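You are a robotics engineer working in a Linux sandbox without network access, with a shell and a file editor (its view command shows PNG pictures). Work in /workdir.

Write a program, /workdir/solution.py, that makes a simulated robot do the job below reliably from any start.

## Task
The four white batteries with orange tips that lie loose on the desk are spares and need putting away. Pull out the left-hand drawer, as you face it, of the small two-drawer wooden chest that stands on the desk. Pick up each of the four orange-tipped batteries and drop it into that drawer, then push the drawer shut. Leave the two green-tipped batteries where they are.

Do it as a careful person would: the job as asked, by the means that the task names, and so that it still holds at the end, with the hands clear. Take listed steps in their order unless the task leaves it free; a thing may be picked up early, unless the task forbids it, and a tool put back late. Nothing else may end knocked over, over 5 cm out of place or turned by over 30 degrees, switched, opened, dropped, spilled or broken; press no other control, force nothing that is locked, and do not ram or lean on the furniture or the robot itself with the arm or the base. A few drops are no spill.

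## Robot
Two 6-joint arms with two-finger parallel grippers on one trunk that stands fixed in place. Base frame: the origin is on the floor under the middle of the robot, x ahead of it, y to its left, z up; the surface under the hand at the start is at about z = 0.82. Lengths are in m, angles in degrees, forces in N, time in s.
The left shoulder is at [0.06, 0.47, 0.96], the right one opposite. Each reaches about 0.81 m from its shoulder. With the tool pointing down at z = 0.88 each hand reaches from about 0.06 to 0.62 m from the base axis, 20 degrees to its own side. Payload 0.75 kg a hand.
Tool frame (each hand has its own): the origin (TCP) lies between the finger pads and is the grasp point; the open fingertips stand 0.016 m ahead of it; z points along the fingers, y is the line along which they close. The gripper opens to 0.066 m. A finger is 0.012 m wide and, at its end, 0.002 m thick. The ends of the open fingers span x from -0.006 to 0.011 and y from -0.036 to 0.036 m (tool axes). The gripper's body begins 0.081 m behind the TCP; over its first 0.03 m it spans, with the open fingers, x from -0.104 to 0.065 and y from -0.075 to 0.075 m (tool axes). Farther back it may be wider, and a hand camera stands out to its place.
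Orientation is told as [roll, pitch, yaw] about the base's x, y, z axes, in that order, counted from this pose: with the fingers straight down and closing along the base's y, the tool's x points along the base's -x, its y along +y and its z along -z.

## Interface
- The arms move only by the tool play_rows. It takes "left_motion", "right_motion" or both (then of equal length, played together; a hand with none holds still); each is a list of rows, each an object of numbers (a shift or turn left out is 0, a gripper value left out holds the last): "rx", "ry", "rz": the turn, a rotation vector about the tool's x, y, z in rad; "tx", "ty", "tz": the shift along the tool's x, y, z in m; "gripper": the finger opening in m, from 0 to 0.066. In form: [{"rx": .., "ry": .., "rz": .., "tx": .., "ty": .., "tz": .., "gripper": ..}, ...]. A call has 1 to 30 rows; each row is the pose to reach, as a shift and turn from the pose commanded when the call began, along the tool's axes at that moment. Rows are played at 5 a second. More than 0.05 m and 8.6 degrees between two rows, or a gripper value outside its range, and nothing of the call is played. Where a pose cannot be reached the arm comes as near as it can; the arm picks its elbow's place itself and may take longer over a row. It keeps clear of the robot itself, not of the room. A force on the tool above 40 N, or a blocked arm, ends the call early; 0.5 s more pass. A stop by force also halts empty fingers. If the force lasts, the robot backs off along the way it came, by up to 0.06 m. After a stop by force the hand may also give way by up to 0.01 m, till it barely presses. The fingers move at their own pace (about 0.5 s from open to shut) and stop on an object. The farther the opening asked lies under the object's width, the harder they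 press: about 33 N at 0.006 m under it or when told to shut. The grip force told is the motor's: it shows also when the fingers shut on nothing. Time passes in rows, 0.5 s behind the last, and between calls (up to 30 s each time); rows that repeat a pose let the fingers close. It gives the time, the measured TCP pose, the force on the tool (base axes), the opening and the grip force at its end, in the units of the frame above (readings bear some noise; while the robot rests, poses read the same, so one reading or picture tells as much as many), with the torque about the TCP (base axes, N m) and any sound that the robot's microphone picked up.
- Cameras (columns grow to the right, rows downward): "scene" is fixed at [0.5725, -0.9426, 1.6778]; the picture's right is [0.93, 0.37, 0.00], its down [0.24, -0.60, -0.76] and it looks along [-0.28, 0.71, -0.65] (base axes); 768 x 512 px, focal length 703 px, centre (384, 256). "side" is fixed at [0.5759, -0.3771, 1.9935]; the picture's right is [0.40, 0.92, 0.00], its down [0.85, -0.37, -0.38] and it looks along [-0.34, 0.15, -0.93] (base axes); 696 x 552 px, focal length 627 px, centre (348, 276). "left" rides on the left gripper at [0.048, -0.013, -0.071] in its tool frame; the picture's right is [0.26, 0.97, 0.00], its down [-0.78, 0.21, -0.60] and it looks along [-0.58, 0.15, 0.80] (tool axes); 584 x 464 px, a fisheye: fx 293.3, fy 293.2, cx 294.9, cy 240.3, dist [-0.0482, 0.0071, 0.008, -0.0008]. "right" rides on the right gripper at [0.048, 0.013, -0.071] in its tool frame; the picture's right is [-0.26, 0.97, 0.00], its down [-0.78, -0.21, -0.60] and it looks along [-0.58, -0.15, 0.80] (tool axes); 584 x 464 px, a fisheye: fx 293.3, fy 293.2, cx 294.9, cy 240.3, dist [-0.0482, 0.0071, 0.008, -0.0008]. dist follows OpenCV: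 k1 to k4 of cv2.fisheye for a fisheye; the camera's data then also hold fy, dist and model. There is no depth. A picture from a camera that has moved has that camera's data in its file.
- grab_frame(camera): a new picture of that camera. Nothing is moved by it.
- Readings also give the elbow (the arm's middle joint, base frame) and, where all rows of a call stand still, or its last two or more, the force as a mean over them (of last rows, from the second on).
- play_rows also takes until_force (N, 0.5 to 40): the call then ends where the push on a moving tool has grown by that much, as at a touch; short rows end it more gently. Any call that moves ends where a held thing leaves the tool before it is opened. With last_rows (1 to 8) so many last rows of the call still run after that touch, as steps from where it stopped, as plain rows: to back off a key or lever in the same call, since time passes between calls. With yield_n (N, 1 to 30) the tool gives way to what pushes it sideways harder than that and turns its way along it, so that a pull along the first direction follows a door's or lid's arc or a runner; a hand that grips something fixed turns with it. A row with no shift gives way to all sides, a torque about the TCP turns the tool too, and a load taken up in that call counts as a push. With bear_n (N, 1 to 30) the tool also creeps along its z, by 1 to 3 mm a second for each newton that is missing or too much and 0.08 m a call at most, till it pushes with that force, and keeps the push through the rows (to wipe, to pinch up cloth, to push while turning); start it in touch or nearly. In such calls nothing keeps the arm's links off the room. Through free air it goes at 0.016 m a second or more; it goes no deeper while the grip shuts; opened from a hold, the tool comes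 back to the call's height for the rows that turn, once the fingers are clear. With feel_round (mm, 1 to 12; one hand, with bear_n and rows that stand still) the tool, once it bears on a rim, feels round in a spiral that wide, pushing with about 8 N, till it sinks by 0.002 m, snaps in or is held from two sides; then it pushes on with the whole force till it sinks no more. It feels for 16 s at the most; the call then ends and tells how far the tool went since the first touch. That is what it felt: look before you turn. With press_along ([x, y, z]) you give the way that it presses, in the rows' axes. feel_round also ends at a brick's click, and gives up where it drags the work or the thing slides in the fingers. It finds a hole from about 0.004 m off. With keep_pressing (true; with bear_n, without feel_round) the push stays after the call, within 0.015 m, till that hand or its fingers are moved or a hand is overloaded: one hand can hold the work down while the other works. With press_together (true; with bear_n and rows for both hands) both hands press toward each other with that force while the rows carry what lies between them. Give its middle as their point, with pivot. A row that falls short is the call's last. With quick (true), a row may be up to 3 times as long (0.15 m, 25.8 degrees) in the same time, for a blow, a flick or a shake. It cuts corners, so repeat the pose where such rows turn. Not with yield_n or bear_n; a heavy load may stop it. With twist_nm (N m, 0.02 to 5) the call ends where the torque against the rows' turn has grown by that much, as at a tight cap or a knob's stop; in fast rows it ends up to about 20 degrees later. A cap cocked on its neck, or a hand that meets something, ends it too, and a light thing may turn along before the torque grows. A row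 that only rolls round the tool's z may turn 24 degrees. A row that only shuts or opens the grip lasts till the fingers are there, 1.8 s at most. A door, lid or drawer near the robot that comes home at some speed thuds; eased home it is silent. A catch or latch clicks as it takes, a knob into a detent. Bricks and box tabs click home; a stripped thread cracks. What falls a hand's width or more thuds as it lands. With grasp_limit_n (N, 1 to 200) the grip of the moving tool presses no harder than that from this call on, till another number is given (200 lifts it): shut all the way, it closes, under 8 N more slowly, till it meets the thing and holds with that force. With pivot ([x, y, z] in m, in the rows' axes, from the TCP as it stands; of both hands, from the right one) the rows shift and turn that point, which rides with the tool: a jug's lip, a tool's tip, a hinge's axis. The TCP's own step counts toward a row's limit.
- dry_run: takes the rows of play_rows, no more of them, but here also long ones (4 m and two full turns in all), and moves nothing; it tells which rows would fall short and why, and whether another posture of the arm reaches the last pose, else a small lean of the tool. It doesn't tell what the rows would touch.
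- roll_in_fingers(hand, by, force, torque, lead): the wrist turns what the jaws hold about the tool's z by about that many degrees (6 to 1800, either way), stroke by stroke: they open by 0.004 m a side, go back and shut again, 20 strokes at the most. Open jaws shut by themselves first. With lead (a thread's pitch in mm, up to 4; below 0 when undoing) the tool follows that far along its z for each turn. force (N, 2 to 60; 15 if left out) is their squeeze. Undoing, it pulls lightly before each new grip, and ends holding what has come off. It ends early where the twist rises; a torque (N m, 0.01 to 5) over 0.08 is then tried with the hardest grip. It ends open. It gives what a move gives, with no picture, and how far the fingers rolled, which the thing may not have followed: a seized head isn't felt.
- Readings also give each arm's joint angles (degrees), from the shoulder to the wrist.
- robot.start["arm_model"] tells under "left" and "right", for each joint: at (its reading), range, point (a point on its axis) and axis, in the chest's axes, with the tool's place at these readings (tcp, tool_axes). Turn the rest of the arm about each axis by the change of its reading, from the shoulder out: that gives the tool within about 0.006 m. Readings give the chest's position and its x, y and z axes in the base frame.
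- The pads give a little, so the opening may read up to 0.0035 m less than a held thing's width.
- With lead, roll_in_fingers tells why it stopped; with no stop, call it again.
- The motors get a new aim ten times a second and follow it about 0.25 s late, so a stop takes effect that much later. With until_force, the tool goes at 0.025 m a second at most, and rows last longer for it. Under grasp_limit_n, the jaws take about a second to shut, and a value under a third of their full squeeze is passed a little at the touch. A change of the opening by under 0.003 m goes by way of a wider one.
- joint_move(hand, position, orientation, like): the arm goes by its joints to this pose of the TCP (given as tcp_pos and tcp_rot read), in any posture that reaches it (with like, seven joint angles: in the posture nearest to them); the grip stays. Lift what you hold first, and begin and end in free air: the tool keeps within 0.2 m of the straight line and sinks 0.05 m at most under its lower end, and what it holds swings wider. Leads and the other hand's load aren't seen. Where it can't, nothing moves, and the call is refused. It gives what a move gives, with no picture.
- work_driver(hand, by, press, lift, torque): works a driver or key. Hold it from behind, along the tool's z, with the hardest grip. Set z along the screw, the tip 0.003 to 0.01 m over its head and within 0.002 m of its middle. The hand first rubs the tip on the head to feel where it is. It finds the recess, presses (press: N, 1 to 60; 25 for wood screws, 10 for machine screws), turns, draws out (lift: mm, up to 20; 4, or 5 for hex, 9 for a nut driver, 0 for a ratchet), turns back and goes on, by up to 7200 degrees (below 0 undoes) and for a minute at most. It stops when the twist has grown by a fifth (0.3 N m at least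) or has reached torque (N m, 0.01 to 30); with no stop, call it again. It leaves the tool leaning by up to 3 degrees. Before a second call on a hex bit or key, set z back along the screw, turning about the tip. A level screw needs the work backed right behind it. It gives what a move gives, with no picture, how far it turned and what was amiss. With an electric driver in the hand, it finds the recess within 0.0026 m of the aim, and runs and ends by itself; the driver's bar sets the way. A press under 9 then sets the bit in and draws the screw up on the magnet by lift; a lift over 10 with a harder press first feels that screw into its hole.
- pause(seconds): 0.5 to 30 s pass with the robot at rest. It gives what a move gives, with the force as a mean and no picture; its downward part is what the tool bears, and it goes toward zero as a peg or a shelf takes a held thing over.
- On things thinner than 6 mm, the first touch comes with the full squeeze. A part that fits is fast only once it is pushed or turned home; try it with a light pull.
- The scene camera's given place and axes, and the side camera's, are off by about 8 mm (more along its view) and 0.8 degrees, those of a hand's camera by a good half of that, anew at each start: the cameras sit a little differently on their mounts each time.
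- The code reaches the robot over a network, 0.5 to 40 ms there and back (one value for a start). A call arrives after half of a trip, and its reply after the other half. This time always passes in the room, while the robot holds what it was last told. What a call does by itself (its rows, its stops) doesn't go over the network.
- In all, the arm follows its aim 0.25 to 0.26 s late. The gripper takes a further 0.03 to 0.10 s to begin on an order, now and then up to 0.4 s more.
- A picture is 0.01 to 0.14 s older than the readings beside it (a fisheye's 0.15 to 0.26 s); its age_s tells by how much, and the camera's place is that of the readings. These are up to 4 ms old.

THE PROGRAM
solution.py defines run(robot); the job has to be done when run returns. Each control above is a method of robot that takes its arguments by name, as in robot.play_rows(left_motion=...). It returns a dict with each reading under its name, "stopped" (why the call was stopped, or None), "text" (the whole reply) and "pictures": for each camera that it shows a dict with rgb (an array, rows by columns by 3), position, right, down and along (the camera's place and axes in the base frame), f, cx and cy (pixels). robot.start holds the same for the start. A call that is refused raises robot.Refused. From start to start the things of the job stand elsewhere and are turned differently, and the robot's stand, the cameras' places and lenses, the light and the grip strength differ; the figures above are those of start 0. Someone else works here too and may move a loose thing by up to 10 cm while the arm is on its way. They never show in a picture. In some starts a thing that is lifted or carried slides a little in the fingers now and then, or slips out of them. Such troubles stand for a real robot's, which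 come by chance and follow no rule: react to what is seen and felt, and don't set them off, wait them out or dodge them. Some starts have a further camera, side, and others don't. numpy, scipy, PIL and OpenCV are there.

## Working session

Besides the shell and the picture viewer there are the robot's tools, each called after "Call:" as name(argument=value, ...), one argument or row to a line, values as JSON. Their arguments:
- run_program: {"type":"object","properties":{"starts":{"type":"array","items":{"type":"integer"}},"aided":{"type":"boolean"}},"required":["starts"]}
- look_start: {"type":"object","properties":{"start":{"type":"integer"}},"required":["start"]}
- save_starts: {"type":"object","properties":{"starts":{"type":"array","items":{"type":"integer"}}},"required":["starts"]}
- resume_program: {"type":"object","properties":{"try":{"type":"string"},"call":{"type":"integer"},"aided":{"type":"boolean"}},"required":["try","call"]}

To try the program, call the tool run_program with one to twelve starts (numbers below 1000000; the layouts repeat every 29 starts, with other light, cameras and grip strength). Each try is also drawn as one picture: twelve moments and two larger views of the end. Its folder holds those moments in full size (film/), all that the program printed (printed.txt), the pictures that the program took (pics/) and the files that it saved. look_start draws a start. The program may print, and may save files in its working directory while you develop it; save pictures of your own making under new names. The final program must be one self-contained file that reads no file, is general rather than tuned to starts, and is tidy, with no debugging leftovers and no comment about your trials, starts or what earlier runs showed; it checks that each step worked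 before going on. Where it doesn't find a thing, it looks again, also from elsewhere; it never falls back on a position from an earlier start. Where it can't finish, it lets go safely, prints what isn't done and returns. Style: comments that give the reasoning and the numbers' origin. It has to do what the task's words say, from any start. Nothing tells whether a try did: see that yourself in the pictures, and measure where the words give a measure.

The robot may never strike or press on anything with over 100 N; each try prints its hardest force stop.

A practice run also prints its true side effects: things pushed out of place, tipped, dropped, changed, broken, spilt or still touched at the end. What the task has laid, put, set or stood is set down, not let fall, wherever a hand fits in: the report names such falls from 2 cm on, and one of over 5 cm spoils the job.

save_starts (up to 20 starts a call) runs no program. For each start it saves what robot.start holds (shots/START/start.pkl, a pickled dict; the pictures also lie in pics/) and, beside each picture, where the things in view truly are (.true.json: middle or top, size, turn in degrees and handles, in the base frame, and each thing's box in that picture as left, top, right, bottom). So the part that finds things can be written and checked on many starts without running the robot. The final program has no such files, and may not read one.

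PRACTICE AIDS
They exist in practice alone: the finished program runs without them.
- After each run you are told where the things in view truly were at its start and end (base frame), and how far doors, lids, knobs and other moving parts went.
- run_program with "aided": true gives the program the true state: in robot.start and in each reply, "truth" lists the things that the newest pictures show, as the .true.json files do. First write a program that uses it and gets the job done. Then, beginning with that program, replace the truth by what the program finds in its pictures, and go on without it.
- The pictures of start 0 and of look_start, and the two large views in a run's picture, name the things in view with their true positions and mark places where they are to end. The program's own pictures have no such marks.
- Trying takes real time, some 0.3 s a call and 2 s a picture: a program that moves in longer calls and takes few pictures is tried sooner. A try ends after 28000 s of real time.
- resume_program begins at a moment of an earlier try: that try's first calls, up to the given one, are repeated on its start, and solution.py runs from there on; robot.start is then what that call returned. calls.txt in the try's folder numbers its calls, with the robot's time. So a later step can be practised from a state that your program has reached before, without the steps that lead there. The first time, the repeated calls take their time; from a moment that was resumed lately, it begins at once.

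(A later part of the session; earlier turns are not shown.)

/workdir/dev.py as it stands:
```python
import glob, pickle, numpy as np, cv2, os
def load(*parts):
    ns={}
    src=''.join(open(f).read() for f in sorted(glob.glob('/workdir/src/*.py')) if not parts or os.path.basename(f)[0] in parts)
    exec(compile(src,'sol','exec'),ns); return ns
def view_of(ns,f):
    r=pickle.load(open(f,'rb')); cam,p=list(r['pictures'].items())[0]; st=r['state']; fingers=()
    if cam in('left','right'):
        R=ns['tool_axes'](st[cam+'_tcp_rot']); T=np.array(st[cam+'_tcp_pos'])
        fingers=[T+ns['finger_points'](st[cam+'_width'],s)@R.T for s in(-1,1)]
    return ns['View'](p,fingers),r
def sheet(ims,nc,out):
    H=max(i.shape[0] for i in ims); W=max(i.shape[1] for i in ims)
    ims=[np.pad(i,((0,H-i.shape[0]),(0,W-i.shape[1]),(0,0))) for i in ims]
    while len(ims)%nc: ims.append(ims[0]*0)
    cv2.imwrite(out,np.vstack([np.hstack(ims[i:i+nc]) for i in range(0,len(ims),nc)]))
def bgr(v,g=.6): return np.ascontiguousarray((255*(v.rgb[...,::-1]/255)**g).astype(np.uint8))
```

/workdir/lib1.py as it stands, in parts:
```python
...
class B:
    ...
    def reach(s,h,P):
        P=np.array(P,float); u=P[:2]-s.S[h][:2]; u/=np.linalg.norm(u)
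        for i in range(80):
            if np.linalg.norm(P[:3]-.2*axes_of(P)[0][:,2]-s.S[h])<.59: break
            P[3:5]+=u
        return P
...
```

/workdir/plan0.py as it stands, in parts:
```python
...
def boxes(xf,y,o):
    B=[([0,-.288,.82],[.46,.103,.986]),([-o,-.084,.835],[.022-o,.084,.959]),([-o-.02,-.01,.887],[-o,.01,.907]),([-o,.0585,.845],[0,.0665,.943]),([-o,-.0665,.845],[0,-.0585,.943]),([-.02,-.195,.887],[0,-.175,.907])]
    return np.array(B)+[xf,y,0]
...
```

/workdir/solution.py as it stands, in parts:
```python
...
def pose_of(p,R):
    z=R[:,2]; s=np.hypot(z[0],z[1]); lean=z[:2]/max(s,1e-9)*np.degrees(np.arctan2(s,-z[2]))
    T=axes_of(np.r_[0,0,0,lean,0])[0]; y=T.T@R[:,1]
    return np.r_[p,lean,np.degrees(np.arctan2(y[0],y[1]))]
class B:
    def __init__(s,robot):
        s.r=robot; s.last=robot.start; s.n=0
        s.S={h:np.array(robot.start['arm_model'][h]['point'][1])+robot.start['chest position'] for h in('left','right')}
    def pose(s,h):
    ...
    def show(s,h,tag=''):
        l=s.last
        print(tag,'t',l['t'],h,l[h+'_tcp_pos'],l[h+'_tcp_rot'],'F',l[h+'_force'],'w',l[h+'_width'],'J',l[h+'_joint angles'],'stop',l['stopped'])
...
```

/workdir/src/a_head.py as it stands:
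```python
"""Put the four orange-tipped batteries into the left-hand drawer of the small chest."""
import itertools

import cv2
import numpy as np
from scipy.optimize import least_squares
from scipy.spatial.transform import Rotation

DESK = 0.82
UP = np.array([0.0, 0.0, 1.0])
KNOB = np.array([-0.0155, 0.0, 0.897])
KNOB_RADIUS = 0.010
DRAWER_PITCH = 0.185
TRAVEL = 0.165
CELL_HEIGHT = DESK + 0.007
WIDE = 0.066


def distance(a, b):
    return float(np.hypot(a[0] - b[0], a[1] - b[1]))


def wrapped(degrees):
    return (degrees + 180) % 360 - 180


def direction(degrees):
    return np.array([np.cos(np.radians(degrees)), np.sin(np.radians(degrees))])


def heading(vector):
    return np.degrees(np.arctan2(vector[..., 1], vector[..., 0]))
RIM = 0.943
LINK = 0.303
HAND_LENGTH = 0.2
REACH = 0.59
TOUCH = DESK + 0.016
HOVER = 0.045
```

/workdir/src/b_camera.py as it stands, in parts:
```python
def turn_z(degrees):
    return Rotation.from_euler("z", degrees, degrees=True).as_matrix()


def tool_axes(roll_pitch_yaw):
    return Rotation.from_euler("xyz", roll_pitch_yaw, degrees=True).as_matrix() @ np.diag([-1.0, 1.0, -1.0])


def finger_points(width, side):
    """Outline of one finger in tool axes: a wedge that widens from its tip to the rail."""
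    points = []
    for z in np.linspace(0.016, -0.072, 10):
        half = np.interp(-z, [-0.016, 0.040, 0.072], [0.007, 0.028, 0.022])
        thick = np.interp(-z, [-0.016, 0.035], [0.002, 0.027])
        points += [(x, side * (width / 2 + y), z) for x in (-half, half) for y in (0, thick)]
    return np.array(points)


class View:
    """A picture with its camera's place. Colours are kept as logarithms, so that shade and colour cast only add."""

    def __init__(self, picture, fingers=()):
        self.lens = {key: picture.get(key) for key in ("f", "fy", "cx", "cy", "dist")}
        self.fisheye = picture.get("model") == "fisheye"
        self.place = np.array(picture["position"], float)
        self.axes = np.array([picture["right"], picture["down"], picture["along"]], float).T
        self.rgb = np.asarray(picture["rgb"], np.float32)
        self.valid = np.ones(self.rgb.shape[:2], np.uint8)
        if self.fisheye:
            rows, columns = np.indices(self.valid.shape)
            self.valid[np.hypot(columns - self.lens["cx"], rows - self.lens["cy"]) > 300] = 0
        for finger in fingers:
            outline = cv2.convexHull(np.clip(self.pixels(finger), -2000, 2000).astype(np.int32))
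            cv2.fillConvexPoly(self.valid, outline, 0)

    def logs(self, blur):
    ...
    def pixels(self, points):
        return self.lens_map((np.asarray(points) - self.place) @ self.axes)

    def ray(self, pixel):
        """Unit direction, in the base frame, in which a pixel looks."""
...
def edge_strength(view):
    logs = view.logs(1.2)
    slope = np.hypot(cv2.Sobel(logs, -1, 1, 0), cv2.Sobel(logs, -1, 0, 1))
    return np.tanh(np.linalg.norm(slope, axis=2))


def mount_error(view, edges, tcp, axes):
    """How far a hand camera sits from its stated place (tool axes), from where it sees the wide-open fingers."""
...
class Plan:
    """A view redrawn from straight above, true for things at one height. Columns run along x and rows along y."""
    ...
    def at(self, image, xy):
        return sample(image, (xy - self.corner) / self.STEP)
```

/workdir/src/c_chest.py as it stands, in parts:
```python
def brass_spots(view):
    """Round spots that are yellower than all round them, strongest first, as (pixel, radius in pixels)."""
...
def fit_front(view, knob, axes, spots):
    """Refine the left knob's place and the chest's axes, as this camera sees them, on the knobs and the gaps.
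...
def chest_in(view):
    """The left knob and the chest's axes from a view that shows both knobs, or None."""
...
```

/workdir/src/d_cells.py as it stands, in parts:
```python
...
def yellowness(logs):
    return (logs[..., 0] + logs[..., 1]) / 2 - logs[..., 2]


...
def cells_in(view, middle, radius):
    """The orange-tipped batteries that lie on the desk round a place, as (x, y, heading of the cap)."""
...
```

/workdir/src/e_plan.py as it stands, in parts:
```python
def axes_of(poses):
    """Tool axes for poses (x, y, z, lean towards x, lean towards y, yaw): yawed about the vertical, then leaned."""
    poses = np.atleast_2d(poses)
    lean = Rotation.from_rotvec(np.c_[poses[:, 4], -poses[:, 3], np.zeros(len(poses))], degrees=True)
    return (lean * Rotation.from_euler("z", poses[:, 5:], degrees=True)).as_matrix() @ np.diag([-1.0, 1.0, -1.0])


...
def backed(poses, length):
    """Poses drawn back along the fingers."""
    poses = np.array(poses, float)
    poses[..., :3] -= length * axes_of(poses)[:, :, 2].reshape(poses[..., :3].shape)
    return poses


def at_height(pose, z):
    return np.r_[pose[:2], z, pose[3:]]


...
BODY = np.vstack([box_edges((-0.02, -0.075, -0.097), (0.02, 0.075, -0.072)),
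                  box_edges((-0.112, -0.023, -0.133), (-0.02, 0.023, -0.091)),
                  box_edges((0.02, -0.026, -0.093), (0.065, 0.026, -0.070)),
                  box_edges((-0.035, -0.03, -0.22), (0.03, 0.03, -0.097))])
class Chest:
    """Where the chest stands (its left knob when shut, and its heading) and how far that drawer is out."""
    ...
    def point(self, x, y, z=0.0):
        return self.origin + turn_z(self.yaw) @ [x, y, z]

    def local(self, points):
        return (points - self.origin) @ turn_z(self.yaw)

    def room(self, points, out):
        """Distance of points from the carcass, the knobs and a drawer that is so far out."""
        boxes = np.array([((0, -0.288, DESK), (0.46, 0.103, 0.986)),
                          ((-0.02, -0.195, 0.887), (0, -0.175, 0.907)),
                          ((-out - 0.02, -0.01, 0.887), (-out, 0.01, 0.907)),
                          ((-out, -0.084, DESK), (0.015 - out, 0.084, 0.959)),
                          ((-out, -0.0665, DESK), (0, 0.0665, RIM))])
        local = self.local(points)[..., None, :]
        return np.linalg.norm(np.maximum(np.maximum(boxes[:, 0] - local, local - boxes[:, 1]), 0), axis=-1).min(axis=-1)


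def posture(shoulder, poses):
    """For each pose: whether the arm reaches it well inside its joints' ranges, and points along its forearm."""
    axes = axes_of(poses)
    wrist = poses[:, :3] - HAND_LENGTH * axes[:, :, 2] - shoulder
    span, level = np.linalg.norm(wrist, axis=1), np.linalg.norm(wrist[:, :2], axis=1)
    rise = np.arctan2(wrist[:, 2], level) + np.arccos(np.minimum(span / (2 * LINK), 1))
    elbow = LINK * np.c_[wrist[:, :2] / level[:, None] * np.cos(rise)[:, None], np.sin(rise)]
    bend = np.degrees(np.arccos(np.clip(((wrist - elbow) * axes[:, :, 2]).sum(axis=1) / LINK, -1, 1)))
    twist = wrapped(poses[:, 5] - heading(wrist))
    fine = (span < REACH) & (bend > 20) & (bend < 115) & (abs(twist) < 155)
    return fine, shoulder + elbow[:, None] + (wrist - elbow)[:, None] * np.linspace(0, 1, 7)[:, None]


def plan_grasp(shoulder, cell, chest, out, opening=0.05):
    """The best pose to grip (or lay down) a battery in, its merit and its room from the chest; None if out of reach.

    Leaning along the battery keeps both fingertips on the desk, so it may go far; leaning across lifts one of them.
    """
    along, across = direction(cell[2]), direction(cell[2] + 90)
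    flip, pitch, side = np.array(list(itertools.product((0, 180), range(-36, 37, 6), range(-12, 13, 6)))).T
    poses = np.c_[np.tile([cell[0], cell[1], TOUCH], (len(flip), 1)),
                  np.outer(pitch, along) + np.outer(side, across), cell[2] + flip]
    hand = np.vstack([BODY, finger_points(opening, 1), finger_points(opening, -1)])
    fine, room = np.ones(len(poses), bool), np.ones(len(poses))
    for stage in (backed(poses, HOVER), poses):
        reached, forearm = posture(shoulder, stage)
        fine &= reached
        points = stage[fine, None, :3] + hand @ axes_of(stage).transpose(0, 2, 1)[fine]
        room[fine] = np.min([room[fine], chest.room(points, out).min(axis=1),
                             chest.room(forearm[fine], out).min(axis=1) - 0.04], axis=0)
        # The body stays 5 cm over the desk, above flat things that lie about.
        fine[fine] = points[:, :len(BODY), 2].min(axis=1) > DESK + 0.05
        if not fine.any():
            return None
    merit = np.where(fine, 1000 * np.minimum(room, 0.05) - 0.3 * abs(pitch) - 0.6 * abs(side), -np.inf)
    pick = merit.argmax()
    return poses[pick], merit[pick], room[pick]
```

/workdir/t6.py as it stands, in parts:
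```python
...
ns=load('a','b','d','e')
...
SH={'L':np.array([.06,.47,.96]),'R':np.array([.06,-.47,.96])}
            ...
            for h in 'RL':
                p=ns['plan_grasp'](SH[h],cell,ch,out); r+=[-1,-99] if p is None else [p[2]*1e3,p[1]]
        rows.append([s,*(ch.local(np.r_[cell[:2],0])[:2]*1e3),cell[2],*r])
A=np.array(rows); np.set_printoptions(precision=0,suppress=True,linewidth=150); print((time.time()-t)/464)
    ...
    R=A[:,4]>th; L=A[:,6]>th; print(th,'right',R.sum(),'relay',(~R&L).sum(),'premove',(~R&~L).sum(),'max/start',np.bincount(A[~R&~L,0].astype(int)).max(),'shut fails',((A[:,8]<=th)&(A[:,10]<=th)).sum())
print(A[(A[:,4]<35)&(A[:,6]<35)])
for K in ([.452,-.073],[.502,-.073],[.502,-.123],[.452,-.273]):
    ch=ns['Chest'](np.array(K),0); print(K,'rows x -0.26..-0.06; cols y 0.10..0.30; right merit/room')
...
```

```bash
cd /workdir && python - <<'E'
s=open('src/e_plan.py').read()
s=s.replace("""    twist = wrapped(poses[:, 5] - heading(wrist))
    fine = (span < REACH) & (bend > 20) & (bend < 115) & (abs(twist) < 155)
""","""    fine = (span < REACH) & (bend > 20) & (bend < 115) & (abs(twist(wrist - elbow, axes)) < 165)
""")
s=s.replace('''def posture(shoulder, poses):''','''def twist(forearm, axes):
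    """The last joint's angle: from the wrist's hinge to the line along which the fingers close."""
    hinge = np.cross(forearm, axes[:, :, 2])
    return np.degrees(np.arctan2((hinge * axes[:, :, 0]).sum(axis=1), (hinge * axes[:, :, 1]).sum(axis=1)))


def posture(shoulder, poses):''')
s=s.replace("""    flip, pitch, side = np.array(list(itertools.product((0, 180), range(-36, 37, 6), range(-12, 13, 6)))).T
""","""    choices = itertools.product((0, 180), skews, range(-36, 37, 6), range(-18, 19, 6))
    flip, skew, pitch, side = np.array(list(choices)).T
""").replace("cell[2] + flip]","cell[2] + flip + skew]").replace("opening=0.05):","opening=0.05, skews=(-16, -8, 0, 8, 16)):")
s=s.replace("merit = np.where(fine, 1000 * np.minimum(room, 0.05) - 0.3 * abs(pitch) - 0.6 * abs(side), -np.inf)",
"awkward = (pitch**2 + 4 * side**2 + 4 * skew**2) / 100\n    merit = np.where(fine, 1000 * np.minimum(room, 0.05) - awkward, -np.inf)")
open('src/e_plan.py','w').write(s)
s=open('t6.py').read()
s=s[:s.index('for K in ([')]
s=s.replace("print(A[(A[:,4]<35)&(A[:,6]<35)])","print(A[(A[:,8]<45)&(A[:,10]<45)])")
s+='''
for f in sorted(glob.glob('runs/008_start2/*t.pkl'))[2::2]:
    st=pickle.load(open(f,'rb'))['state']; h=f.split('_')[-1][:-4]; P=ns['pose_of'](np.array(st[h+'_tcp_pos']),ns['tool_axes'](st[h+'_tcp_rot']))
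    ok,fa=ns['posture'](SH[h[0].upper()],P[None]); print(P,ok,ns['twist'](fa[:,-1]-fa[:,0],ns['axes_of'](P)),st[h+'_joint angles'][-1],(fa[0,0]-st[h+'_elbow'])*1e3)
'''
open('t6.py','w').write(s)
E
python t6.py
```

```text
[[-175.0, 175.0], [-104.0, 70.0], [0.0, 0.0], [2.0, 178.0], [-175.0, 175.0], [-105.0, 126.0], [-175.0, 175.0]]
0.07747613767097736
20 right 50 relay 58 premove 8 max/start 1 shut fails 1
25 right 49 relay 57 premove 10 max/start 2 shut fails 1
30 right 45 relay 59 premove 12 max/start 2 shut fails 2
35 right 43 relay 60 premove 13 max/start 2 shut fails 2
40 right 41 relay 60 premove 15 max/start 2 shut fails 3
[[  6. -43. 158. 241.  18.   9.  29.  19.  18.   9.  29.  19.]
 [ 11. -62. 152. -90.  28.  26.  43.  36.  35.  30.  43.  36.]
 [ 19. -33. 164. 139.  -1. -99.  40.  22.  -1. -99.  40.  22.]
 [ 24. -48. 179. 196.  49.  33.  -1. -99.  42.  35.  -1. -99.]
 [ 25. -41. 131. 162.   0.  -7.  21.   2.  17.  10.  18.  12.]]
[ 0. -0.  1. 50. -0.  1.] [ True] [97.] 97.2 [-2. -4. -1.]
[ 0. -0.  1. -2. -1. 25.] [ True] [21.] 20.6 [-2. -2. -1.]
[  0.   0.   1.  35. -20. -35.] [ True] [-46.] 45.7 [-1.  3. -1.]
[ 0. -0.  1. 50. -1.  0.] [ True] [96.] 97.0 [-3. -3. -0.]
[ 0. -0.  1. 50. -0. -0.] [ True] [114.] 115.1 [-1. -5. -1.]
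[ 0. -0.  1. -0.  0. 90.] [ True] [-47.] -46.6 [-2. -2. -2.]
[   0.   -0.    1.   -1.   -1. -180.] [ True] [-137.] -136.7 [-3. -2. -1.]
```

```bash
cd /workdir && python - <<'E'
s=open('src/e_plan.py').read()
s=s[:s.index('def plan_grasp')]+'''Grasp = collections.namedtuple("Grasp", "pose slide skew room merit")


def plan_grasp(shoulder, cell, chest, out, thorough=True):
    """The best way to grip (or lay down) a battery with the drawer so far out; None if it is out of reach.

    Leaning along the battery keeps both fingertips on the desk, so it may go far; leaning across it lifts one of
    them. In a tight corner the grip may also sit 1 cm off the middle (slide) and a little askew.
    """
    along, across = direction(cell[2]), direction(cell[2] + 90)
    spread = (-1, 0, 1) if thorough else (0,)
    choices = itertools.product((0, 180), spread, spread, range(-36, 37, 6), range(-18, 19, 6))
    flip, slide, skew, pitch, side = (np.array(list(choices)) * [1, 0.01, 14, 1, 1]).T
    poses = np.c_[cell[:2] + np.outer(slide, along), np.full(len(flip), TOUCH),
                  np.outer(pitch, along) + np.outer(side, across), cell[2] + flip + skew]
    hand = np.vstack([BODY, finger_points(0.05, 1), finger_points(0.05, -1)])
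    stages = (poses, backed(poses, HOVER))
    postures = [posture(shoulder, stage) for stage in stages]
    fine = postures[0][0] & postures[1][0]
    if not fine.any():
        return None
    room = np.where(fine, 1.0, -1.0)
    for stage, (_, forearm) in zip(stages, postures):
        points = stage[fine, None, :3] + hand @ axes_of(stage[fine]).transpose(0, 2, 1)
        # Height over flat things on the desk counts double: the fingertips on the desk fix it well.
        over_desk = 2 * (points[:, :len(BODY), 2].min(axis=1) - DESK - 0.014)
        room[fine] = np.min([room[fine], over_desk, chest.room(points, out).min(axis=1),
                             chest.room(forearm[fine], out).min(axis=1) - 0.04], axis=0)
    # One point of merit for each millimetre of room, up to as much as any error of the arm could use up.
    merit = 1000 * np.minimum(room, 0.05) - (pitch**2 + 4 * side**2 + 4 * skew**2) / 100 - 500 * abs(slide)
    pick = merit.argmax()
    return Grasp(poses[pick], slide[pick], skew[pick], room[pick], merit[pick])
'''
s=s.replace("""        local = self.local(points)[..., None, :]
        return np.linalg.norm(np.maximum(np.maximum(boxes[:, 0] - local, local - boxes[:, 1]), 0), axis=-1).min(axis=-1)
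""","""        local = self.local(points)
        return np.min([np.linalg.norm(local - np.clip(local, low, high), axis=-1) for low, high in boxes], axis=0)
""")
open('src/e_plan.py','w').write(s)
s=open('src/a_head.py').read().replace('import itertools','import collections\nimport itertools'); open('src/a_head.py','w').write(s)
s=open('t6.py').read()
s=s[:s.index("for f in sorted(glob.glob('runs")].replace('[p[2]*1e3,p[1]]','[p.room*1e3,p.merit]')
open('t6.py','w').write(s)
E
python t6.py
```

```text
[[-175.0, 175.0], [-104.0, 70.0], [0.0, 0.0], [2.0, 178.0], [-175.0, 175.0], [-105.0, 126.0], [-175.0, 175.0]]
0.08721049952095952
20 right 63 relay 49 premove 4 max/start 1 shut fails 0
25 right 59 relay 51 premove 6 max/start 1 shut fails 0
30 right 54 relay 53 premove 9 max/start 2 shut fails 0
35 right 53 relay 53 premove 10 max/start 2 shut fails 0
40 right 49 relay 55 premove 12 max/start 2 shut fails 2
[[  6. -43. 158. 241.  22.   8.  37.  22.  22.   8.  37.  22.]
 [ 19. -33. 164. 139.  -1. -99.  44.  34.  -1. -99.  44.  34.]
 [ 25. -41. 131. 162.   0.  -7.  23.   4.  37.  21.  37.  23.]]
```

```bash
cd /workdir && cat >> src/d_cells.py <<'E'


def bare_margin(view, middle):
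    """A plan of the desk round a place, and for each of its points the distance to whatever isn't bare wood."""
    plan = Plan(view, middle, 0.3, DESK)
    logs = cv2.GaussianBlur(plan.logs, (0, 0), 1)
    near = (plan.valid > 0) & (np.linalg.norm(plan.points[..., :2] - middle[:2], axis=2) < 0.15)
    logs -= np.median(logs[near], axis=0)
    # Shade makes the wood darker and a little yellower; grey, white, black and coloured things fall outside that.
    yellow, light = yellowness(logs), logs.mean(axis=2)
    bare = (yellow > -0.12) & (yellow < 0.35) & (light > -1.1) & (light < 0.5) & (plan.valid > 0)
    return plan, Plan.STEP * cv2.distanceTransform(bare.astype(np.uint8), cv2.DIST_L2, 5)
E
cat >> src/c_chest.py <<'E'


def knob_in(view, knob, yaw):
    """The left knob as a view shows it, given roughly where it is and how the chest is turned; None if unseen."""
    reach = np.linalg.norm(knob - view.place)
    spots = [(pixel, size) for pixel, size in brass_spots(view) if size > 0.25 * KNOB_RADIUS * view.lens["f"] / reach]
    places = [view.place + reach * view.ray(pixel) for pixel, size in spots
              if 0.6 < size * reach / view.lens["f"] / KNOB_RADIUS < 1.5]
    nearest = min(places, key=lambda place: np.linalg.norm(place - knob), default=None)
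    if nearest is None or np.linalg.norm(nearest - knob) > 0.05:
        return None
    fitted, _, share = fit_front(view, nearest, turn_z(yaw), spots)
    return (fitted if share > 0.8 else nearest), share


def rim_in(view, chest):
    """Where a view from above shows the open drawer, as a shift (x, y) from where it is thought to be, or None.

    Its box is of pale wood, yellower than the desk to either side and than the dark front.
    """
    plan = Plan(view, chest.point(-chest.out / 2, 0), 0.16, RIM)
    yellow = yellowness(plan.logs)
    lengthwise, crosswise = np.linspace(0.035 - chest.out, -0.02, 14), np.linspace(-0.05, 0.05, 14)
    edges = np.array([[(x, 0.0665) for x in lengthwise], [(x, -0.0665) for x in lengthwise],
                      [(0.015 - chest.out, y) for y in crosswise]])
    inward = np.array([(0, -1), (0, 1), (1, 0)])[:, None] * np.array([0.002, 0.005, 0.008])[:, None, None, None]
    shifts = 0.002 * np.array(list(itertools.product(range(-16, 17), repeat=2)))
    best = (0.06, None)
    for yaw in range(-8, 9, 2):
        middle = np.array([-chest.out / 2, 0])
        points = (np.array([edges + inward, edges - inward]) - middle) @ turn_z(chest.yaw + yaw)[:2, :2].T
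        xy = points + chest.point(*middle)[:2] + shifts[:, None, None, None, None]
        values, seen = plan.at(yellow, xy), plan.at(plan.valid, xy).min(axis=(1, 2))
        steps = np.clip((values[:, 0] - values[:, 1]).mean(axis=1), -0.3, 0.3) * seen
        steps = steps.sum(axis=2) / np.maximum(seen.sum(axis=2), 5)
        score = np.where(steps.min(axis=1) > 0.04, steps.mean(axis=1), 0)
        if score.max() > best[0]:
            best = (score.max(), shifts[score.argmax()])
    return best[1]
E
cat >> src/a_head.py <<'E'
TRANSIT = 1.03
DROP_HEIGHT = 0.90
KNOB_LEAN = 50
WANTED = 4
LOG = open("log.txt", "w")


def log(*items):
    print(*[np.round(i, 4).tolist() if isinstance(i, (np.ndarray, float)) else i for i in items], file=LOG, flush=True)
E
cat > src/f_arm.py <<'E'


class Trouble(Exception):
    """A step didn't work; the message says which."""


class Arm:
    """One arm: its readings, straight moves, touches and its camera."""

    def __init__(self, job, name):
        self.job, self.name = job, name
        start = job.robot.start
        self.shoulder = np.add(start["arm_model"][name]["point"][1], start["chest position"])
        self.edges, self.mount = [], np.zeros(3)
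        self.view_of(start["pictures"][name])

    @property
    def width(self):
        return self.job.reading[self.name + "_width"]

    @property
    def pose(self):
        reading = self.job.reading
        return pose_of(reading[self.name + "_tcp_pos"], tool_axes(reading[self.name + "_tcp_rot"]))

    def view_of(self, picture):
        tcp, axes = self.pose[:3], axes_of(self.pose)[0]
        view = View(picture)
        # The fingers' edges stay put from picture to picture while the background's wander, so a few are averaged.
        if self.width > WIDE - 0.001 and len(self.edges) < 3:
            self.edges.append(edge_strength(view))
            self.mount = mount_error(view, np.mean(self.edges, axis=0), tcp, axes)
            log(self.name, "mount", self.mount)
        view.place += axes @ self.mount
        for side in (-1, 1):
            view.hide(tcp + finger_points(self.width, side) @ axes.T)
        return view

    def look(self):
        picture = self.job.robot.grab_frame(camera=self.name)["pictures"][self.name]
        view = self.view_of(picture)
        dump(view, self.job)
        return view

    def unwound(self, pose):
        """The same pose, its yaw counted so that a straight way to it doesn't cross the last joint's stop."""
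        pose = np.array(pose, float)
        forearm = np.diff(posture(self.shoulder, self.reachable(pose[None]))[1][:, :2], axis=1)[:, 0]
        middle = heading(forearm)[0] - twist(forearm, axes_of(self.reachable(pose[None])))[0]
        pose[5] = middle + wrapped(pose[5] - middle)
        return pose

    def reachable(self, poses):
        """The poses, with the hand leaned outward as far as it takes to bring the wrist within reach."""
        poses = np.array(poses, float)
        outward = direction(heading(poses[:, :2] - self.shoulder[:2])).T
        for _ in range(140):
            far = np.linalg.norm(backed(poses, HAND_LENGTH)[:, :3] - self.shoulder, axis=1) > REACH + 0.004
            if not far.any():
                break
            poses[far, 3:5] += 0.5 * outward[far]
        return poses

    def go(self, target=None, grip=None, step=0.04, hold=0, **options):
        """Move straight to a pose, then stand still for some rows. Returns why the robot stopped early, or None."""
        start = self.unwound(self.pose)
        line = np.linspace(start, start if target is None else self.unwound(target), 100)
        if target is not None:
            line[1:] = self.reachable(line[1:])
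        # Rows are spaced evenly along the way, inside the limits of 0.05 m and 8.6 degrees a row.
        change = np.diff(line, axis=0)
        cost = np.maximum(np.linalg.norm(change[:, :3], axis=1) / step, np.linalg.norm(change[:, 3:], axis=1) / 7.5)
        cost = np.r_[0, np.cumsum(cost + 1e-6)]
        marks = np.r_[np.linspace(0, cost[-1], int(cost[-1]) + 2), [cost[-1]] * hold]
        path = np.array([np.interp(marks, cost, column) for column in line.T]).T
        for first in range(0, len(path) - 1, 30):
            base, axes = path[first], axes_of(path[first])[0]
            rows = []
            for pose in path[first + 1:first + 31]:
                turn = Rotation.from_matrix(axes.T @ axes_of(pose)[0]).as_rotvec()
                row = dict(zip(("tx", "ty", "tz", "rx", "ry", "rz"), map(float, np.r_[(pose - base)[:3] @ axes, turn])))
                rows.append(row if grip is None else dict(row, gripper=float(grip)))
            self.job.reading = self.job.robot.play_rows(**{self.name + "_motion": rows}, **options)
            self.job.calls += 1
            r = self.job.reading
            log(f"#{self.job.calls} t={r['t']:.1f}", self.name[0], np.round(self.pose, 3), "err", np.round((self.pose - path[-1])[:3] * 1000), "F", r[self.name + "_force"], "w", self.width, options or "", (r["stopped"] or "")[:110], r.get("heard", ""))
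            if self.job.reading["stopped"]:
                return self.job.reading["stopped"]
        return None

    def move(self, target=None, **options):
        """A move through free air, which nothing should stop."""
        stopped = self.go(target, **options)
        if stopped:
            raise Trouble(f"the {self.name} hand was stopped: {stopped}")

    def travel(self, target, **options):
        """Up to where the hand clears the chest, across, and down to the target."""
        if self.pose[2] < TRANSIT - 0.02:
            self.move(at_height(self.pose, TRANSIT))
        if target[2] < TRANSIT:
            self.move(at_height(target, TRANSIT), **options)
        self.move(target, **options)

    def park(self):
        """High up in front of its own shoulder, out of the other arm's way."""
        rest = np.array([0.28, self.shoulder[1], 1.12, 0, 0, 0])
        if distance(self.pose, rest) > 0.05 or self.pose[2] < TRANSIT:
            self.travel(rest, grip=WIDE)

    def feel_along(self, target, force, step=0.005):
        """Go towards a pose until something is met; True if it was.

        The joints' friction turns round with the way of moving and can pass for a touch, so a stop counts only
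        when the next try gets no farther.
        """
        for attempt in range(5):
            before = self.pose
            if not self.go(target, step=step, until_force=force):
                return False
            if attempt and np.linalg.norm((self.pose - before)[:3]) < 0.004:
                break
        return True

    def shut_fingers(self):
        self.move(grip=0.0, hold=2)
        return self.width
E
cat > src/g_job.py <<'E'


def same_cell(a, b, within):
    return distance(a, b) < within and abs(wrapped(a[2] - b[2])) < 25


class Job:
    def __init__(self, robot):
        self.robot, self.reading = robot, robot.start
        self.calls = 0
        self.left, self.right = Arm(self, "left"), Arm(self, "right")
        self.chest = None
        self.shut_touch = None
        self.drop_pose = None
        self.cells = []
        self.misses = []
        self.stored = 0

    def other(self, arm):
        return self.left if arm is self.right else self.right

    # The chest and its drawer

    def find_chest(self):
        """Look ahead from just above the chest's height, at places along the desk, until both knobs show."""
        for arm, y in ((self.right, -0.25), (self.right, -0.1), (self.right, -0.42), (self.left, 0.1), (self.left, 0.3)):
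            self.other(arm).park()
            for x, z, lean in ((0.28, TRANSIT, 52), (0.24, 1.08, 42)):
                arm.travel(np.array([x, y, z, lean, 0, 0]), grip=WIDE, hold=1)
                found = chest_in(arm.look())
                log("chest", found and (np.round(found[0], 3), heading(found[1][:, 0]), found[2]))
                if found and found[2] > 0.75:
                    self.chest = Chest(found[0], heading(found[1][:, 0]))
                    return
        raise Trouble("the chest was not found")

    def knob_pose(self, knob):
        """The fingers to either side of the knob, leaning so that the hand's body stays well above the desk."""
        return np.r_[knob, KNOB_LEAN * direction(self.chest.yaw), self.chest.yaw]

    def meet_front(self):
        """Bring the open fingers round the knob, by sight, until their tips are on the drawer's front."""
        arm, chest = self.right, self.chest
        self.left.park()
        knob = chest.point(KNOB[0] - chest.out, 0, KNOB[2])
        arm.travel(backed(self.knob_pose(knob), 0.10), grip=WIDE, hold=1)
        for _ in range(5):
            seen = knob_in(arm.look(), knob, chest.yaw)
            log("knob", seen)
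            if seen is None:
                raise Trouble("the drawer's knob was not where it was expected")
            knob = seen[0]
            miss = (backed(self.knob_pose(knob), HOVER) - arm.pose)[:3] @ axes_of(arm.pose)[0]
            if np.hypot(*miss[:2]) < 0.004 and abs(miss[2]) < 0.02:
                break
            arm.move(backed(self.knob_pose(knob), HOVER), hold=1)
        return self.knob_pose(knob)

    def open_drawer(self):
        arm, chest = self.right, self.chest
        at_knob = self.meet_front()
        arm.feel_along(backed(at_knob, -0.012), 10)
        touch = arm.pose
        if not 0.015 < arm.shut_fingers() < 0.025:
            self.leave_front()
            raise Trouble("the fingers missed the drawer's knob")
        gripped = arm.pose
        if chest.out == 0:
            self.shut_touch = touch
        # The hand gives way sideways, so the runners decide the exact direction.
        pull = np.r_[-(TRAVEL + 0.004 - chest.out) * direction(chest.yaw), 0, 0, 0, 0]
        arm.go(gripped + pull, step=0.01, yield_n=4)
        way = (gripped - arm.pose)[:2]
        held = arm.width > 0.012
        log("pulled", way, heading(way), held)
        if held and np.linalg.norm(way) > 0.1:
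            out = chest.out + np.linalg.norm(way)
            self.chest = chest = Chest(arm.pose[:2] + out * direction(heading(way)), heading(way))
            chest.out = out
        self.leave_front()
        if chest.out < TRAVEL - 0.02:
            raise Trouble("the drawer did not come out")
        self.find_drop_pose()

    def leave_front(self):
        self.right.go(grip=WIDE, hold=2)
        self.right.move(backed(self.right.pose, HOVER))

    def find_drop_pose(self):
        """Centre the empty hand over the open drawer by sight, in the posture in which it will come with a battery.

        It is turned half round, so that the long bracket on the gripper points away from the chest.
        """
        arm, chest = self.right, self.chest
        middle = chest.point(0.073 - chest.out, 0)
        shift = np.zeros(2)
        for height in (TRANSIT, 0.985):
            pose = np.r_[middle[:2] + shift, height, 0, 0, chest.yaw + 180]
            if height == TRANSIT:
                arm.travel(pose, hold=1)
            else:
                arm.move(pose, hold=1)
            shift = rim_in(arm.look(), chest)
            log("rim", shift)
            if shift is None:
                raise Trouble("the open drawer does not show from above")
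        self.drop_pose = np.r_[middle[:2] + shift, DROP_HEIGHT, 0, 0, chest.yaw + 180]

    def shut_drawer(self):
        arm, chest = self.right, self.chest
        at_knob = self.meet_front()
        arm.move(backed(at_knob, 0.004), step=0.01)
        ahead = np.r_[direction(chest.yaw), 0, 0, 0, 0]

        def left_to_go():
            return (self.shut_touch - arm.pose) @ ahead

        arm.go(arm.pose + (left_to_go() - 0.03) * ahead, step=0.01)
        met = arm.feel_along(arm.pose + (left_to_go() + 0.02) * ahead, 12, step=0.002)
        rest = left_to_go()
        log("shut", met, rest)
        self.leave_front()
        chest.out = 0.0 if met and rest < 0.008 else max(rest, 0.008)
        if chest.out:
            raise Trouble("the drawer did not shut")

    # Finding the batteries

    def note(self, seen, within):
        """Add sighted batteries to the known ones; another camera may place the same one some centimetres off."""
        known = list(self.cells)
        for cell in seen:
            twin = min((other for other in known if same_cell(cell, other, within)),
                       key=lambda other: distance(cell, other), default=None)
            if twin is not None:
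                known = [other for other in known if other is not twin]
            elif sum(same_cell(cell, miss, 0.05) for miss in self.misses) < 2:
                self.cells.append(cell)

    def views_of_desk(self):
        """The fixed cameras, then the hands from more and more places, as long as the caller asks."""
        self.left.park()
        self.right.park()
        for camera in ("side", "scene"):
            if camera in self.robot.start["pictures"]:
                view = View(self.robot.grab_frame(camera=camera)["pictures"][camera])
                dump(view, self)
                yield view
        for arm, x, y, lean, yaw in ((self.left, -0.16, 0.30, 0, -15), (self.right, -0.17, 0.10, 0, 15),
                                     (self.left, -0.05, 0.25, 15, -15), (self.right, -0.17, -0.2, 0, 15),
                                     (self.left, -0.14, 0.60, 0, -15), (self.left, -0.13, 0.2, 0, -100),
                                     (self.right, -0.13, -0.45, 0, 15)):
            self.other(arm).park()
            arm.travel(np.r_[self.chest.point(x, y, 1.12), lean, 0, self.chest.yaw + yaw], grip=WIDE, hold=1)
            yield arm.look()

    def survey(self, enough):
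        """List the batteries on the desk afresh, from as many views as it takes to find enough of them."""
        self.cells = []
        for view in self.views_of_desk():
            seen = cells_in(view, np.array([0.4, 0.0]), 0.8)
            log("survey", [np.round(c, 3).tolist() for c in seen])
            self.note([cell for cell in seen if self.within_reach(cell)], 0.07)
            if len(self.cells) >= enough:
                break

    def within_reach(self, cell):
        x, y, _ = self.chest.local(np.r_[cell[:2], 0])
        on_chest = x > 0.01 and -0.288 < y < 0.103
        in_drawer = x > -self.chest.out and abs(y) < 0.07
        return not on_chest and not in_drawer and min(distance(cell, arm.shoulder) for arm in (self.left, self.right)) < 0.72

    def sight(self, arm, cell, within):
        """Look for a known battery with a hand's camera. Returns it as now seen, with its neighbours."""
        seen = [other for other in cells_in(arm.look(), cell, within + 0.1) if self.within_reach(other)]
        log("sight", np.round(cell, 3), [np.round(c, 3).tolist() for c in seen])
        # Alike in place and heading is best; a battery that has been moved may have been turned as well.
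        seen.sort(key=lambda other: distance(cell, other) + 0.04 * (abs(wrapped(cell[2] - other[2])) > 25))
        return (seen[0], seen[1:]) if seen and distance(cell, seen[0]) < within else (None, [])

    # Handling the batteries

    def grasps(self, cell, out):
        found = {arm: plan_grasp(arm.shoulder, cell, self.chest, out) for arm in (self.right, self.left)}
        return {arm: grasp for arm, grasp in found.items() if grasp}

    def best_grasp(self, cell, out):
        """The arm for a battery and its grasp. Only the right hand gets down into the drawer, so it is favoured."""
        grasps = self.grasps(cell, out)
        return max(grasps.items(), key=lambda item: item[1].merit + 18 * (item[0] is self.right and out > 0 and item[1].room > 0.035),
                   default=(None, None))

    def descend(self, arm, pose, room, **options):
        """Down to a pose near the desk: briskly where there is room, else by feel from the chest's height on."""
        if room < 0.04:
            arm.move(at_height(pose, arm.pose[2] - 0.025), **options)
            if arm.feel_along(pose, 12):
                raise Trouble(f"the {arm.name} hand touched something on its way down")
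        arm.move(pose, hold=1, **options)

    def land(self, arm, pose):
        """From a hover, let the hand creep along its fingers until it rests lightly on the desk."""
        axis = axes_of(pose)[0][:, 2]
        arm.move(backed(pose, (pose - arm.pose)[:3] @ axis - 0.015), hold=14, bear_n=3)

    def pick(self, arm, cell, grasp):
        """Pick a battery up. Returns the grasp used, or None if the batteries have to be considered anew."""
        self.other(arm).park()
        arm.travel(at_height(backed(grasp.pose, HOVER), TRANSIT), grip=WIDE, hold=1)
        seen, neighbours = self.sight(arm, cell, 0.13)
        self.cells = [other for other in self.cells if other is not cell]
        if seen is None:
            self.misses.append(cell)
            return None
        cell = seen
        grasp = plan_grasp(arm.shoulder, cell, self.chest, self.chest.out)
        log("grasp", grasp and (np.round(grasp.pose, 3), grasp[1:]))
        if grasp is None or grasp.room < 0.02:
            self.cells.append(cell)
            return None
        opening = opening_for(cell, neighbours)
        hover = backed(grasp.pose, HOVER)
        if np.linalg.norm((arm.unwound(hover) - arm.unwound(arm.pose))[3:]) > 20 or grasp.room < 0.06:
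            arm.move(at_height(hover, TRANSIT))
        self.descend(arm, hover, grasp.room, grip=opening)
        pose = grasp.pose.copy()
        for _ in range(4):
            cell, _ = self.sight(arm, cell, 0.04)
            if cell is None:
                return None
            pose[:2] = cell[:2] + grasp.slide * direction(cell[2])
            pose[5] += (cell[2] + grasp.skew - pose[5] + 90) % 180 - 90
            miss = (pose - arm.pose)[:3] @ axes_of(pose)[0]
            log("miss", miss)
            if abs(miss[0]) < 0.008 and abs(miss[1]) < 0.005:
                break
            arm.move(backed(pose, HOVER), hold=1)
        self.land(arm, pose)
        arm.shut_fingers()
        if not holds_cell(arm):
            arm.go(grip=opening, hold=2)
            arm.move(backed(arm.pose, HOVER))
            self.cells.append(cell)
            raise Trouble("the fingers missed a battery")
        self.carry(arm, backed(arm.pose, HOVER), step=0.02)
        return grasp

    def carry(self, arm, pose, **options):
        arm.move(pose, **options)
        if not holds_cell(arm):
            raise Trouble("a battery slipped out of the fingers")

    def free_spot(self, arm):
        """Where this arm should lay a battery so that the right hand can take it with the drawer open."""
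        chest = self.chest
        self.other(arm).park()
        middle = chest.point(-0.19, 0.22)
        arm.travel(np.r_[chest.point(-0.21, 0.22, 1.06), 0, 0, chest.yaw + (-15 if arm is self.left else 15)], grip=WIDE, hold=1)
        view = arm.look()
        plan, margin = bare_margin(view, middle)
        best = (-np.inf, None)
        for x, y in itertools.product(np.arange(-0.28, -0.09, 0.015), np.arange(0.14, 0.42, 0.02)):
            place = chest.point(x, y)[:2]
            free = plan.at(margin, place[None])[0]
            if free < 0.04 or any(distance(place, cell) < 0.06 for cell in self.cells):
                continue
            # Lying in line with the right arm, the battery lets that hand lean out for it.
            spot = np.r_[place, heading(place - self.right.shoulder[:2])]
            lay = plan_grasp(arm.shoulder, spot, chest, chest.out, False)
            if lay is None:
                continue
            take = plan_grasp(self.right.shoulder, spot, chest, TRAVEL, False)
            later = take.merit if take else -np.inf
            if chest.out == 0:
                again = plan_grasp(self.left.shoulder, spot, chest, TRAVEL, False)
                later = max(later, again.merit - 20 if again else -np.inf)
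            merit = min(lay.merit, later) + 500 * min(free, 0.07)
            if merit > best[0]:
                best = (merit, spot, lay, free)
        log("spot", best[0], best[1], best[-1])
        if best[1] is None:
            raise Trouble("there is no free place on the desk to pass a battery on")
        return best[1:3]

    def shift_cell(self, arm, cell, grasp):
        """Move a battery to a free place from which it can go into the drawer."""
        spot, lay = self.free_spot(arm)
        grasp = self.pick(arm, cell, grasp)
        if grasp is None:
            return
        hover = backed(lay.pose, HOVER)
        hand = np.vstack([BODY, finger_points(0.014, 1), finger_points(0.014, -1)])
        way = np.linspace(arm.unwound(arm.pose), arm.unwound(hover), 20)
        room = self.chest.room(way[:, None, :3] + hand @ axes_of(way).transpose(0, 2, 1), self.chest.out).min()
        log("way", room)
        if room < min(0.04, grasp.room - 0.003):
            self.carry(arm, at_height(arm.pose, TRANSIT))
            self.carry(arm, at_height(hover, TRANSIT))
        self.carry(arm, hover)
        self.land(arm, lay.pose)
        self.let_go(arm)
        arm.move(backed(arm.pose, HOVER), step=0.02)
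        self.cells.append(spot)

    def let_go(self, arm):
        arm.move(grip=0.03, hold=2)

    def store_cell(self, cell, grasp):
        arm = self.right
        if self.pick(arm, cell, grasp) is None:
            return
        self.carry(arm, at_height(arm.pose, TRANSIT))
        self.carry(arm, np.r_[self.drop_pose[:2], TRANSIT, 0, 0, arm.pose[5]])
        self.carry(arm, at_height(self.drop_pose, TRANSIT))
        self.carry(arm, at_height(self.drop_pose, 0.975))
        arm.feel_along(self.drop_pose, 12)
        if not holds_cell(arm):
            raise Trouble("a battery slipped out of the fingers")
        arm.move(grip=0.026, hold=2)
        self.stored += 1
        arm.move(at_height(arm.pose, TRANSIT), step=0.03)

    def make_room(self):
        """Move, while the drawer is still shut, any battery that it would leave too little room to pick up."""
        for _ in range(8):
            for cell in self.cells:
                (arm, now), (_, then) = self.best_grasp(cell, 0), self.best_grasp(cell, TRAVEL)
                if now and then.room < 0.04 and now.merit > then.merit + 5:
                    self.attempt(self.shift_cell, arm, cell, now)
                    break
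            else:
                return

    def attempt(self, step, *arguments):
        """Run a step; if it goes wrong, say so and bring the hands to where anything can follow."""
        try:
            step(*arguments)
            return True
        except Trouble as trouble:
            print("Trying again:", trouble)
            log("TROUBLE", trouble)
            return False

    def run(self):
        self.find_chest()
        self.survey(WANTED)
        self.make_room()
        self.open_drawer()
        for _ in range(24):
            if self.stored == WANTED:
                break
            if not self.cells:
                self.survey(WANTED - self.stored)
            if not self.cells:
                break
            choices = [(cell, *self.best_grasp(cell, self.chest.out)) for cell in self.cells]
            choices = [choice for choice in choices if choice[1]]
            cell, arm, grasp = max(choices, key=lambda c: c[2].merit + 100 * (c[1] is self.right))
            log("next", cell, arm.name, grasp.room, grasp.merit)
            if arm is self.right:
                self.attempt(self.store_cell, cell, grasp)
            else:
                self.attempt(self.shift_cell, arm, cell, grasp)
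        self.shut_drawer()
        self.right.park()
        print("stored", self.stored, "t", self.reading["t"], "calls", self.calls)


def holds_cell(arm):
    """A 14 mm battery reads 12 to 13 mm between the pads, and more while it sits askew."""
    return 0.009 < arm.width < 0.021


def opening_for(cell, neighbours):
    """Wide enough to forgive a centimetre of error, but so that a finger comes down short of the next battery."""
    opening = 0.05
    for other in neighbours:
        points = other[:2] + np.outer(np.linspace(-0.025, 0.025, 11), direction(other[2])) - cell[:2]
        beside = abs(points @ direction(cell[2])) < 0.022
        opening = min([opening, *abs(points[beside] @ direction(cell[2] + 90))])
    return max(opening, 0.03)


def dump(view, job):
    import pickle
    job.calls += 1
    log(f"#{job.calls} picture")
    state = dict(vars(view), rgb=view.rgb.astype(np.uint8))
    pickle.dump((state, job.chest and vars(job.chest)), open(f"v{job.calls:03d}.pkl", "wb"))


def run(robot):
    Job(robot).run()
E
python - <<'E'
s=open('/workdir/src/b_camera.py').read()
s=s.replace("def __init__(self, picture, fingers=()):","def __init__(self, picture):")
s=s.replace("""        for finger in fingers:
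            outline = cv2.convexHull(np.clip(self.pixels(finger), -2000, 2000).astype(np.int32))
            cv2.fillConvexPoly(self.valid, outline, 0)
""","""
    def hide(self, points):
        outline = cv2.convexHull(np.clip(self.pixels(points), -2000, 2000).astype(np.int32))
        cv2.fillConvexPoly(self.valid, outline, 0)
""")
s=s.replace("points += [(x, side * (width / 2 + y), z) for x in (-half, half) for y in (0, thick)]","points += [(x + 0.003, side * (width / 2 + y), z) for x in (-half, half) for y in (0, thick)]")
s=s.replace("(0.007, 0.028","(0.006, 0.022").replace("[0.007, 0.028, 0.022]","[0.006, 0.022, 0.022]")
open('/workdir/src/b_camera.py','w').write(s)
s=open('/workdir/src/c_chest.py').read()
s=s.replace("""    logs = view.logs(1.2)
    yellow = (logs[..., 0] + logs[..., 1]) / 2 - logs[..., 2]
""","""    yellow = yellowness(view.logs(1.2))
""")
open('/workdir/src/c_chest.py','w').write(s)
s=open('/workdir/dev.py').read()
s=s.replace("    return ns['View'](p,fingers),r","    v=ns['View'](p)\n    for f in fingers: v.hide(f)\n    return v,r")
s=s.replace("ns={}\n","ns={'open':lambda *a:open('/dev/null','w')}\n")
s+='''def saved(ns,f):
    st,ch=pickle.load(open(f,'rb')); v=ns['View'].__new__(ns['View']); v.__dict__.update(st); v.rgb=v.rgb.astype(np.float32); c=None
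    if ch: c=ns['Chest'].__new__(ns['Chest']); c.__dict__.update(ch)
    return v,c
'''
open('/workdir/dev.py','w').write(s)
E
cat > t7.py <<'E'
from dev import *
import json,time
ns=load()
def truthK(s):
    t=json.load(open(glob.glob(f'shots/{s}/pics/*scene.true.json')[0])); t=t if isinstance(t,list) else t.get('things',t)
    return np.array([x for x in t if x['name']=='battery drawer'][0]['handles'][0])
for s in (1,2,6,7,11,14,28):
    K=truthK(s); ch=ns['Chest'](K,0); ch.out=.163; line=f'{s}: '
    for nm in('013_over180','014_low180'):
        v,r=view_of(ns,f'runs/008_start{s}/{nm}_right.pkl'); t=time.time(); line+=f"{ns['rim_in'](v,ch)} {time.time()-t:.1f}s  "
    for nm,k in(('002_near',K),('008_pre',K),('010_back',K-[.163,0,0])):
        v,r=view_of(ns,f'runs/008_start{s}/{nm}_right.pkl'); x=ns['knob_in'](v,k,0); line+=f"{x and (np.round((x[0]-k)*1e3).tolist(),round(float(x[1]),2))} "
    print(line)
E
python t7.py; cat src/*.py > solution.py
```

```text
1: [-0.014  0.002] 0.1s  [-0.012 -0.002] 0.1s  ([-9.0, 14.0, -13.0], 1.0) ([-8.0, 5.0, -10.0], 0.82) ([-4.0, 5.0, -13.0], 0.16) 
2: [-0.016  0.   ] 0.1s  None 0.1s  ([-1.0, 21.0, -16.0], 0.88) ([2.0, 3.0, -15.0], 1.0) ([-1.0, 5.0, -3.0], 0.31) 
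6: [-0.006  0.   ] 0.1s  [0.002 0.   ] 0.1s  ([4.0, -1.0, -10.0], 1.0) ([4.0, -8.0, -12.0], 1.0) ([-1.0, -4.0, -0.0], 0.25) 
7: [-0.002 -0.012] 0.1s  None 0.1s  ([1.0, 17.0, 7.0], 0.78) ([0.0, 5.0, -0.0], 0.68) ([3.0, 10.0, 10.0], 0.55) 
11: [-0.012  0.008] 0.1s  [-0.002  0.018] 0.1s  ([5.0, 1.0, -14.0], 1.0) ([7.0, -7.0, -14.0], 1.0) ([-2.0, -7.0, -5.0], 0.28) 
14: [-0.014 -0.01 ] 0.1s  [ 0.012 -0.008] 0.1s  ([2.0, 9.0, 6.0], 1.0) ([1.0, 4.0, 3.0], 1.0) ([3.0, 6.0, 14.0], 0.36) 
28: [ 0.006 -0.014] 0.1s  [ 0.012 -0.016] 0.1s  ([12.0, 6.0, 7.0], 1.0) ([1.0, 3.0, 5.0], 0.7) ([4.0, 4.0, 16.0], 0.33) 
```

```bash
cd /workdir && cat > t8.py <<'E'
from dev import *
import json
ns=load(); ims=[]
exec(open('t7.py').read().split('for s in')[0].split('ns=load()')[1])
for s in (2,7,11,14):
    K=truthK(s); ch=ns['Chest'](K,0); ch.out=.163
    for nm in('013_over180','014_low180'):
        v,r=view_of(ns,f'runs/008_start{s}/{nm}_right.pkl'); sh=ns['rim_in'](v,ch)
        pl=ns['Plan'](v,ch.point(-ch.out/2,0),.13,.943); y=np.clip(ns['yellowness'](pl.logs)*220,0,255)*(.5+.5*pl.valid)
        im=cv2.resize(cv2.cvtColor(y.astype(np.uint8),cv2.COLOR_GRAY2BGR),None,fx=3,fy=3)
        if sh is not None:
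            a,b=[tuple((((ch.point(x,yy)[:2]+sh-pl.corner)/.002+.5)*3).astype(int)) for x,yy in((.015-ch.out,-.0665),(0,.0665))]; cv2.rectangle(im,a,b,(0,0,255),1)
        ims.append(im)
sheet(ims,4,'tmp/m.png')
E
python t8.py
```

```text
(no output)
```

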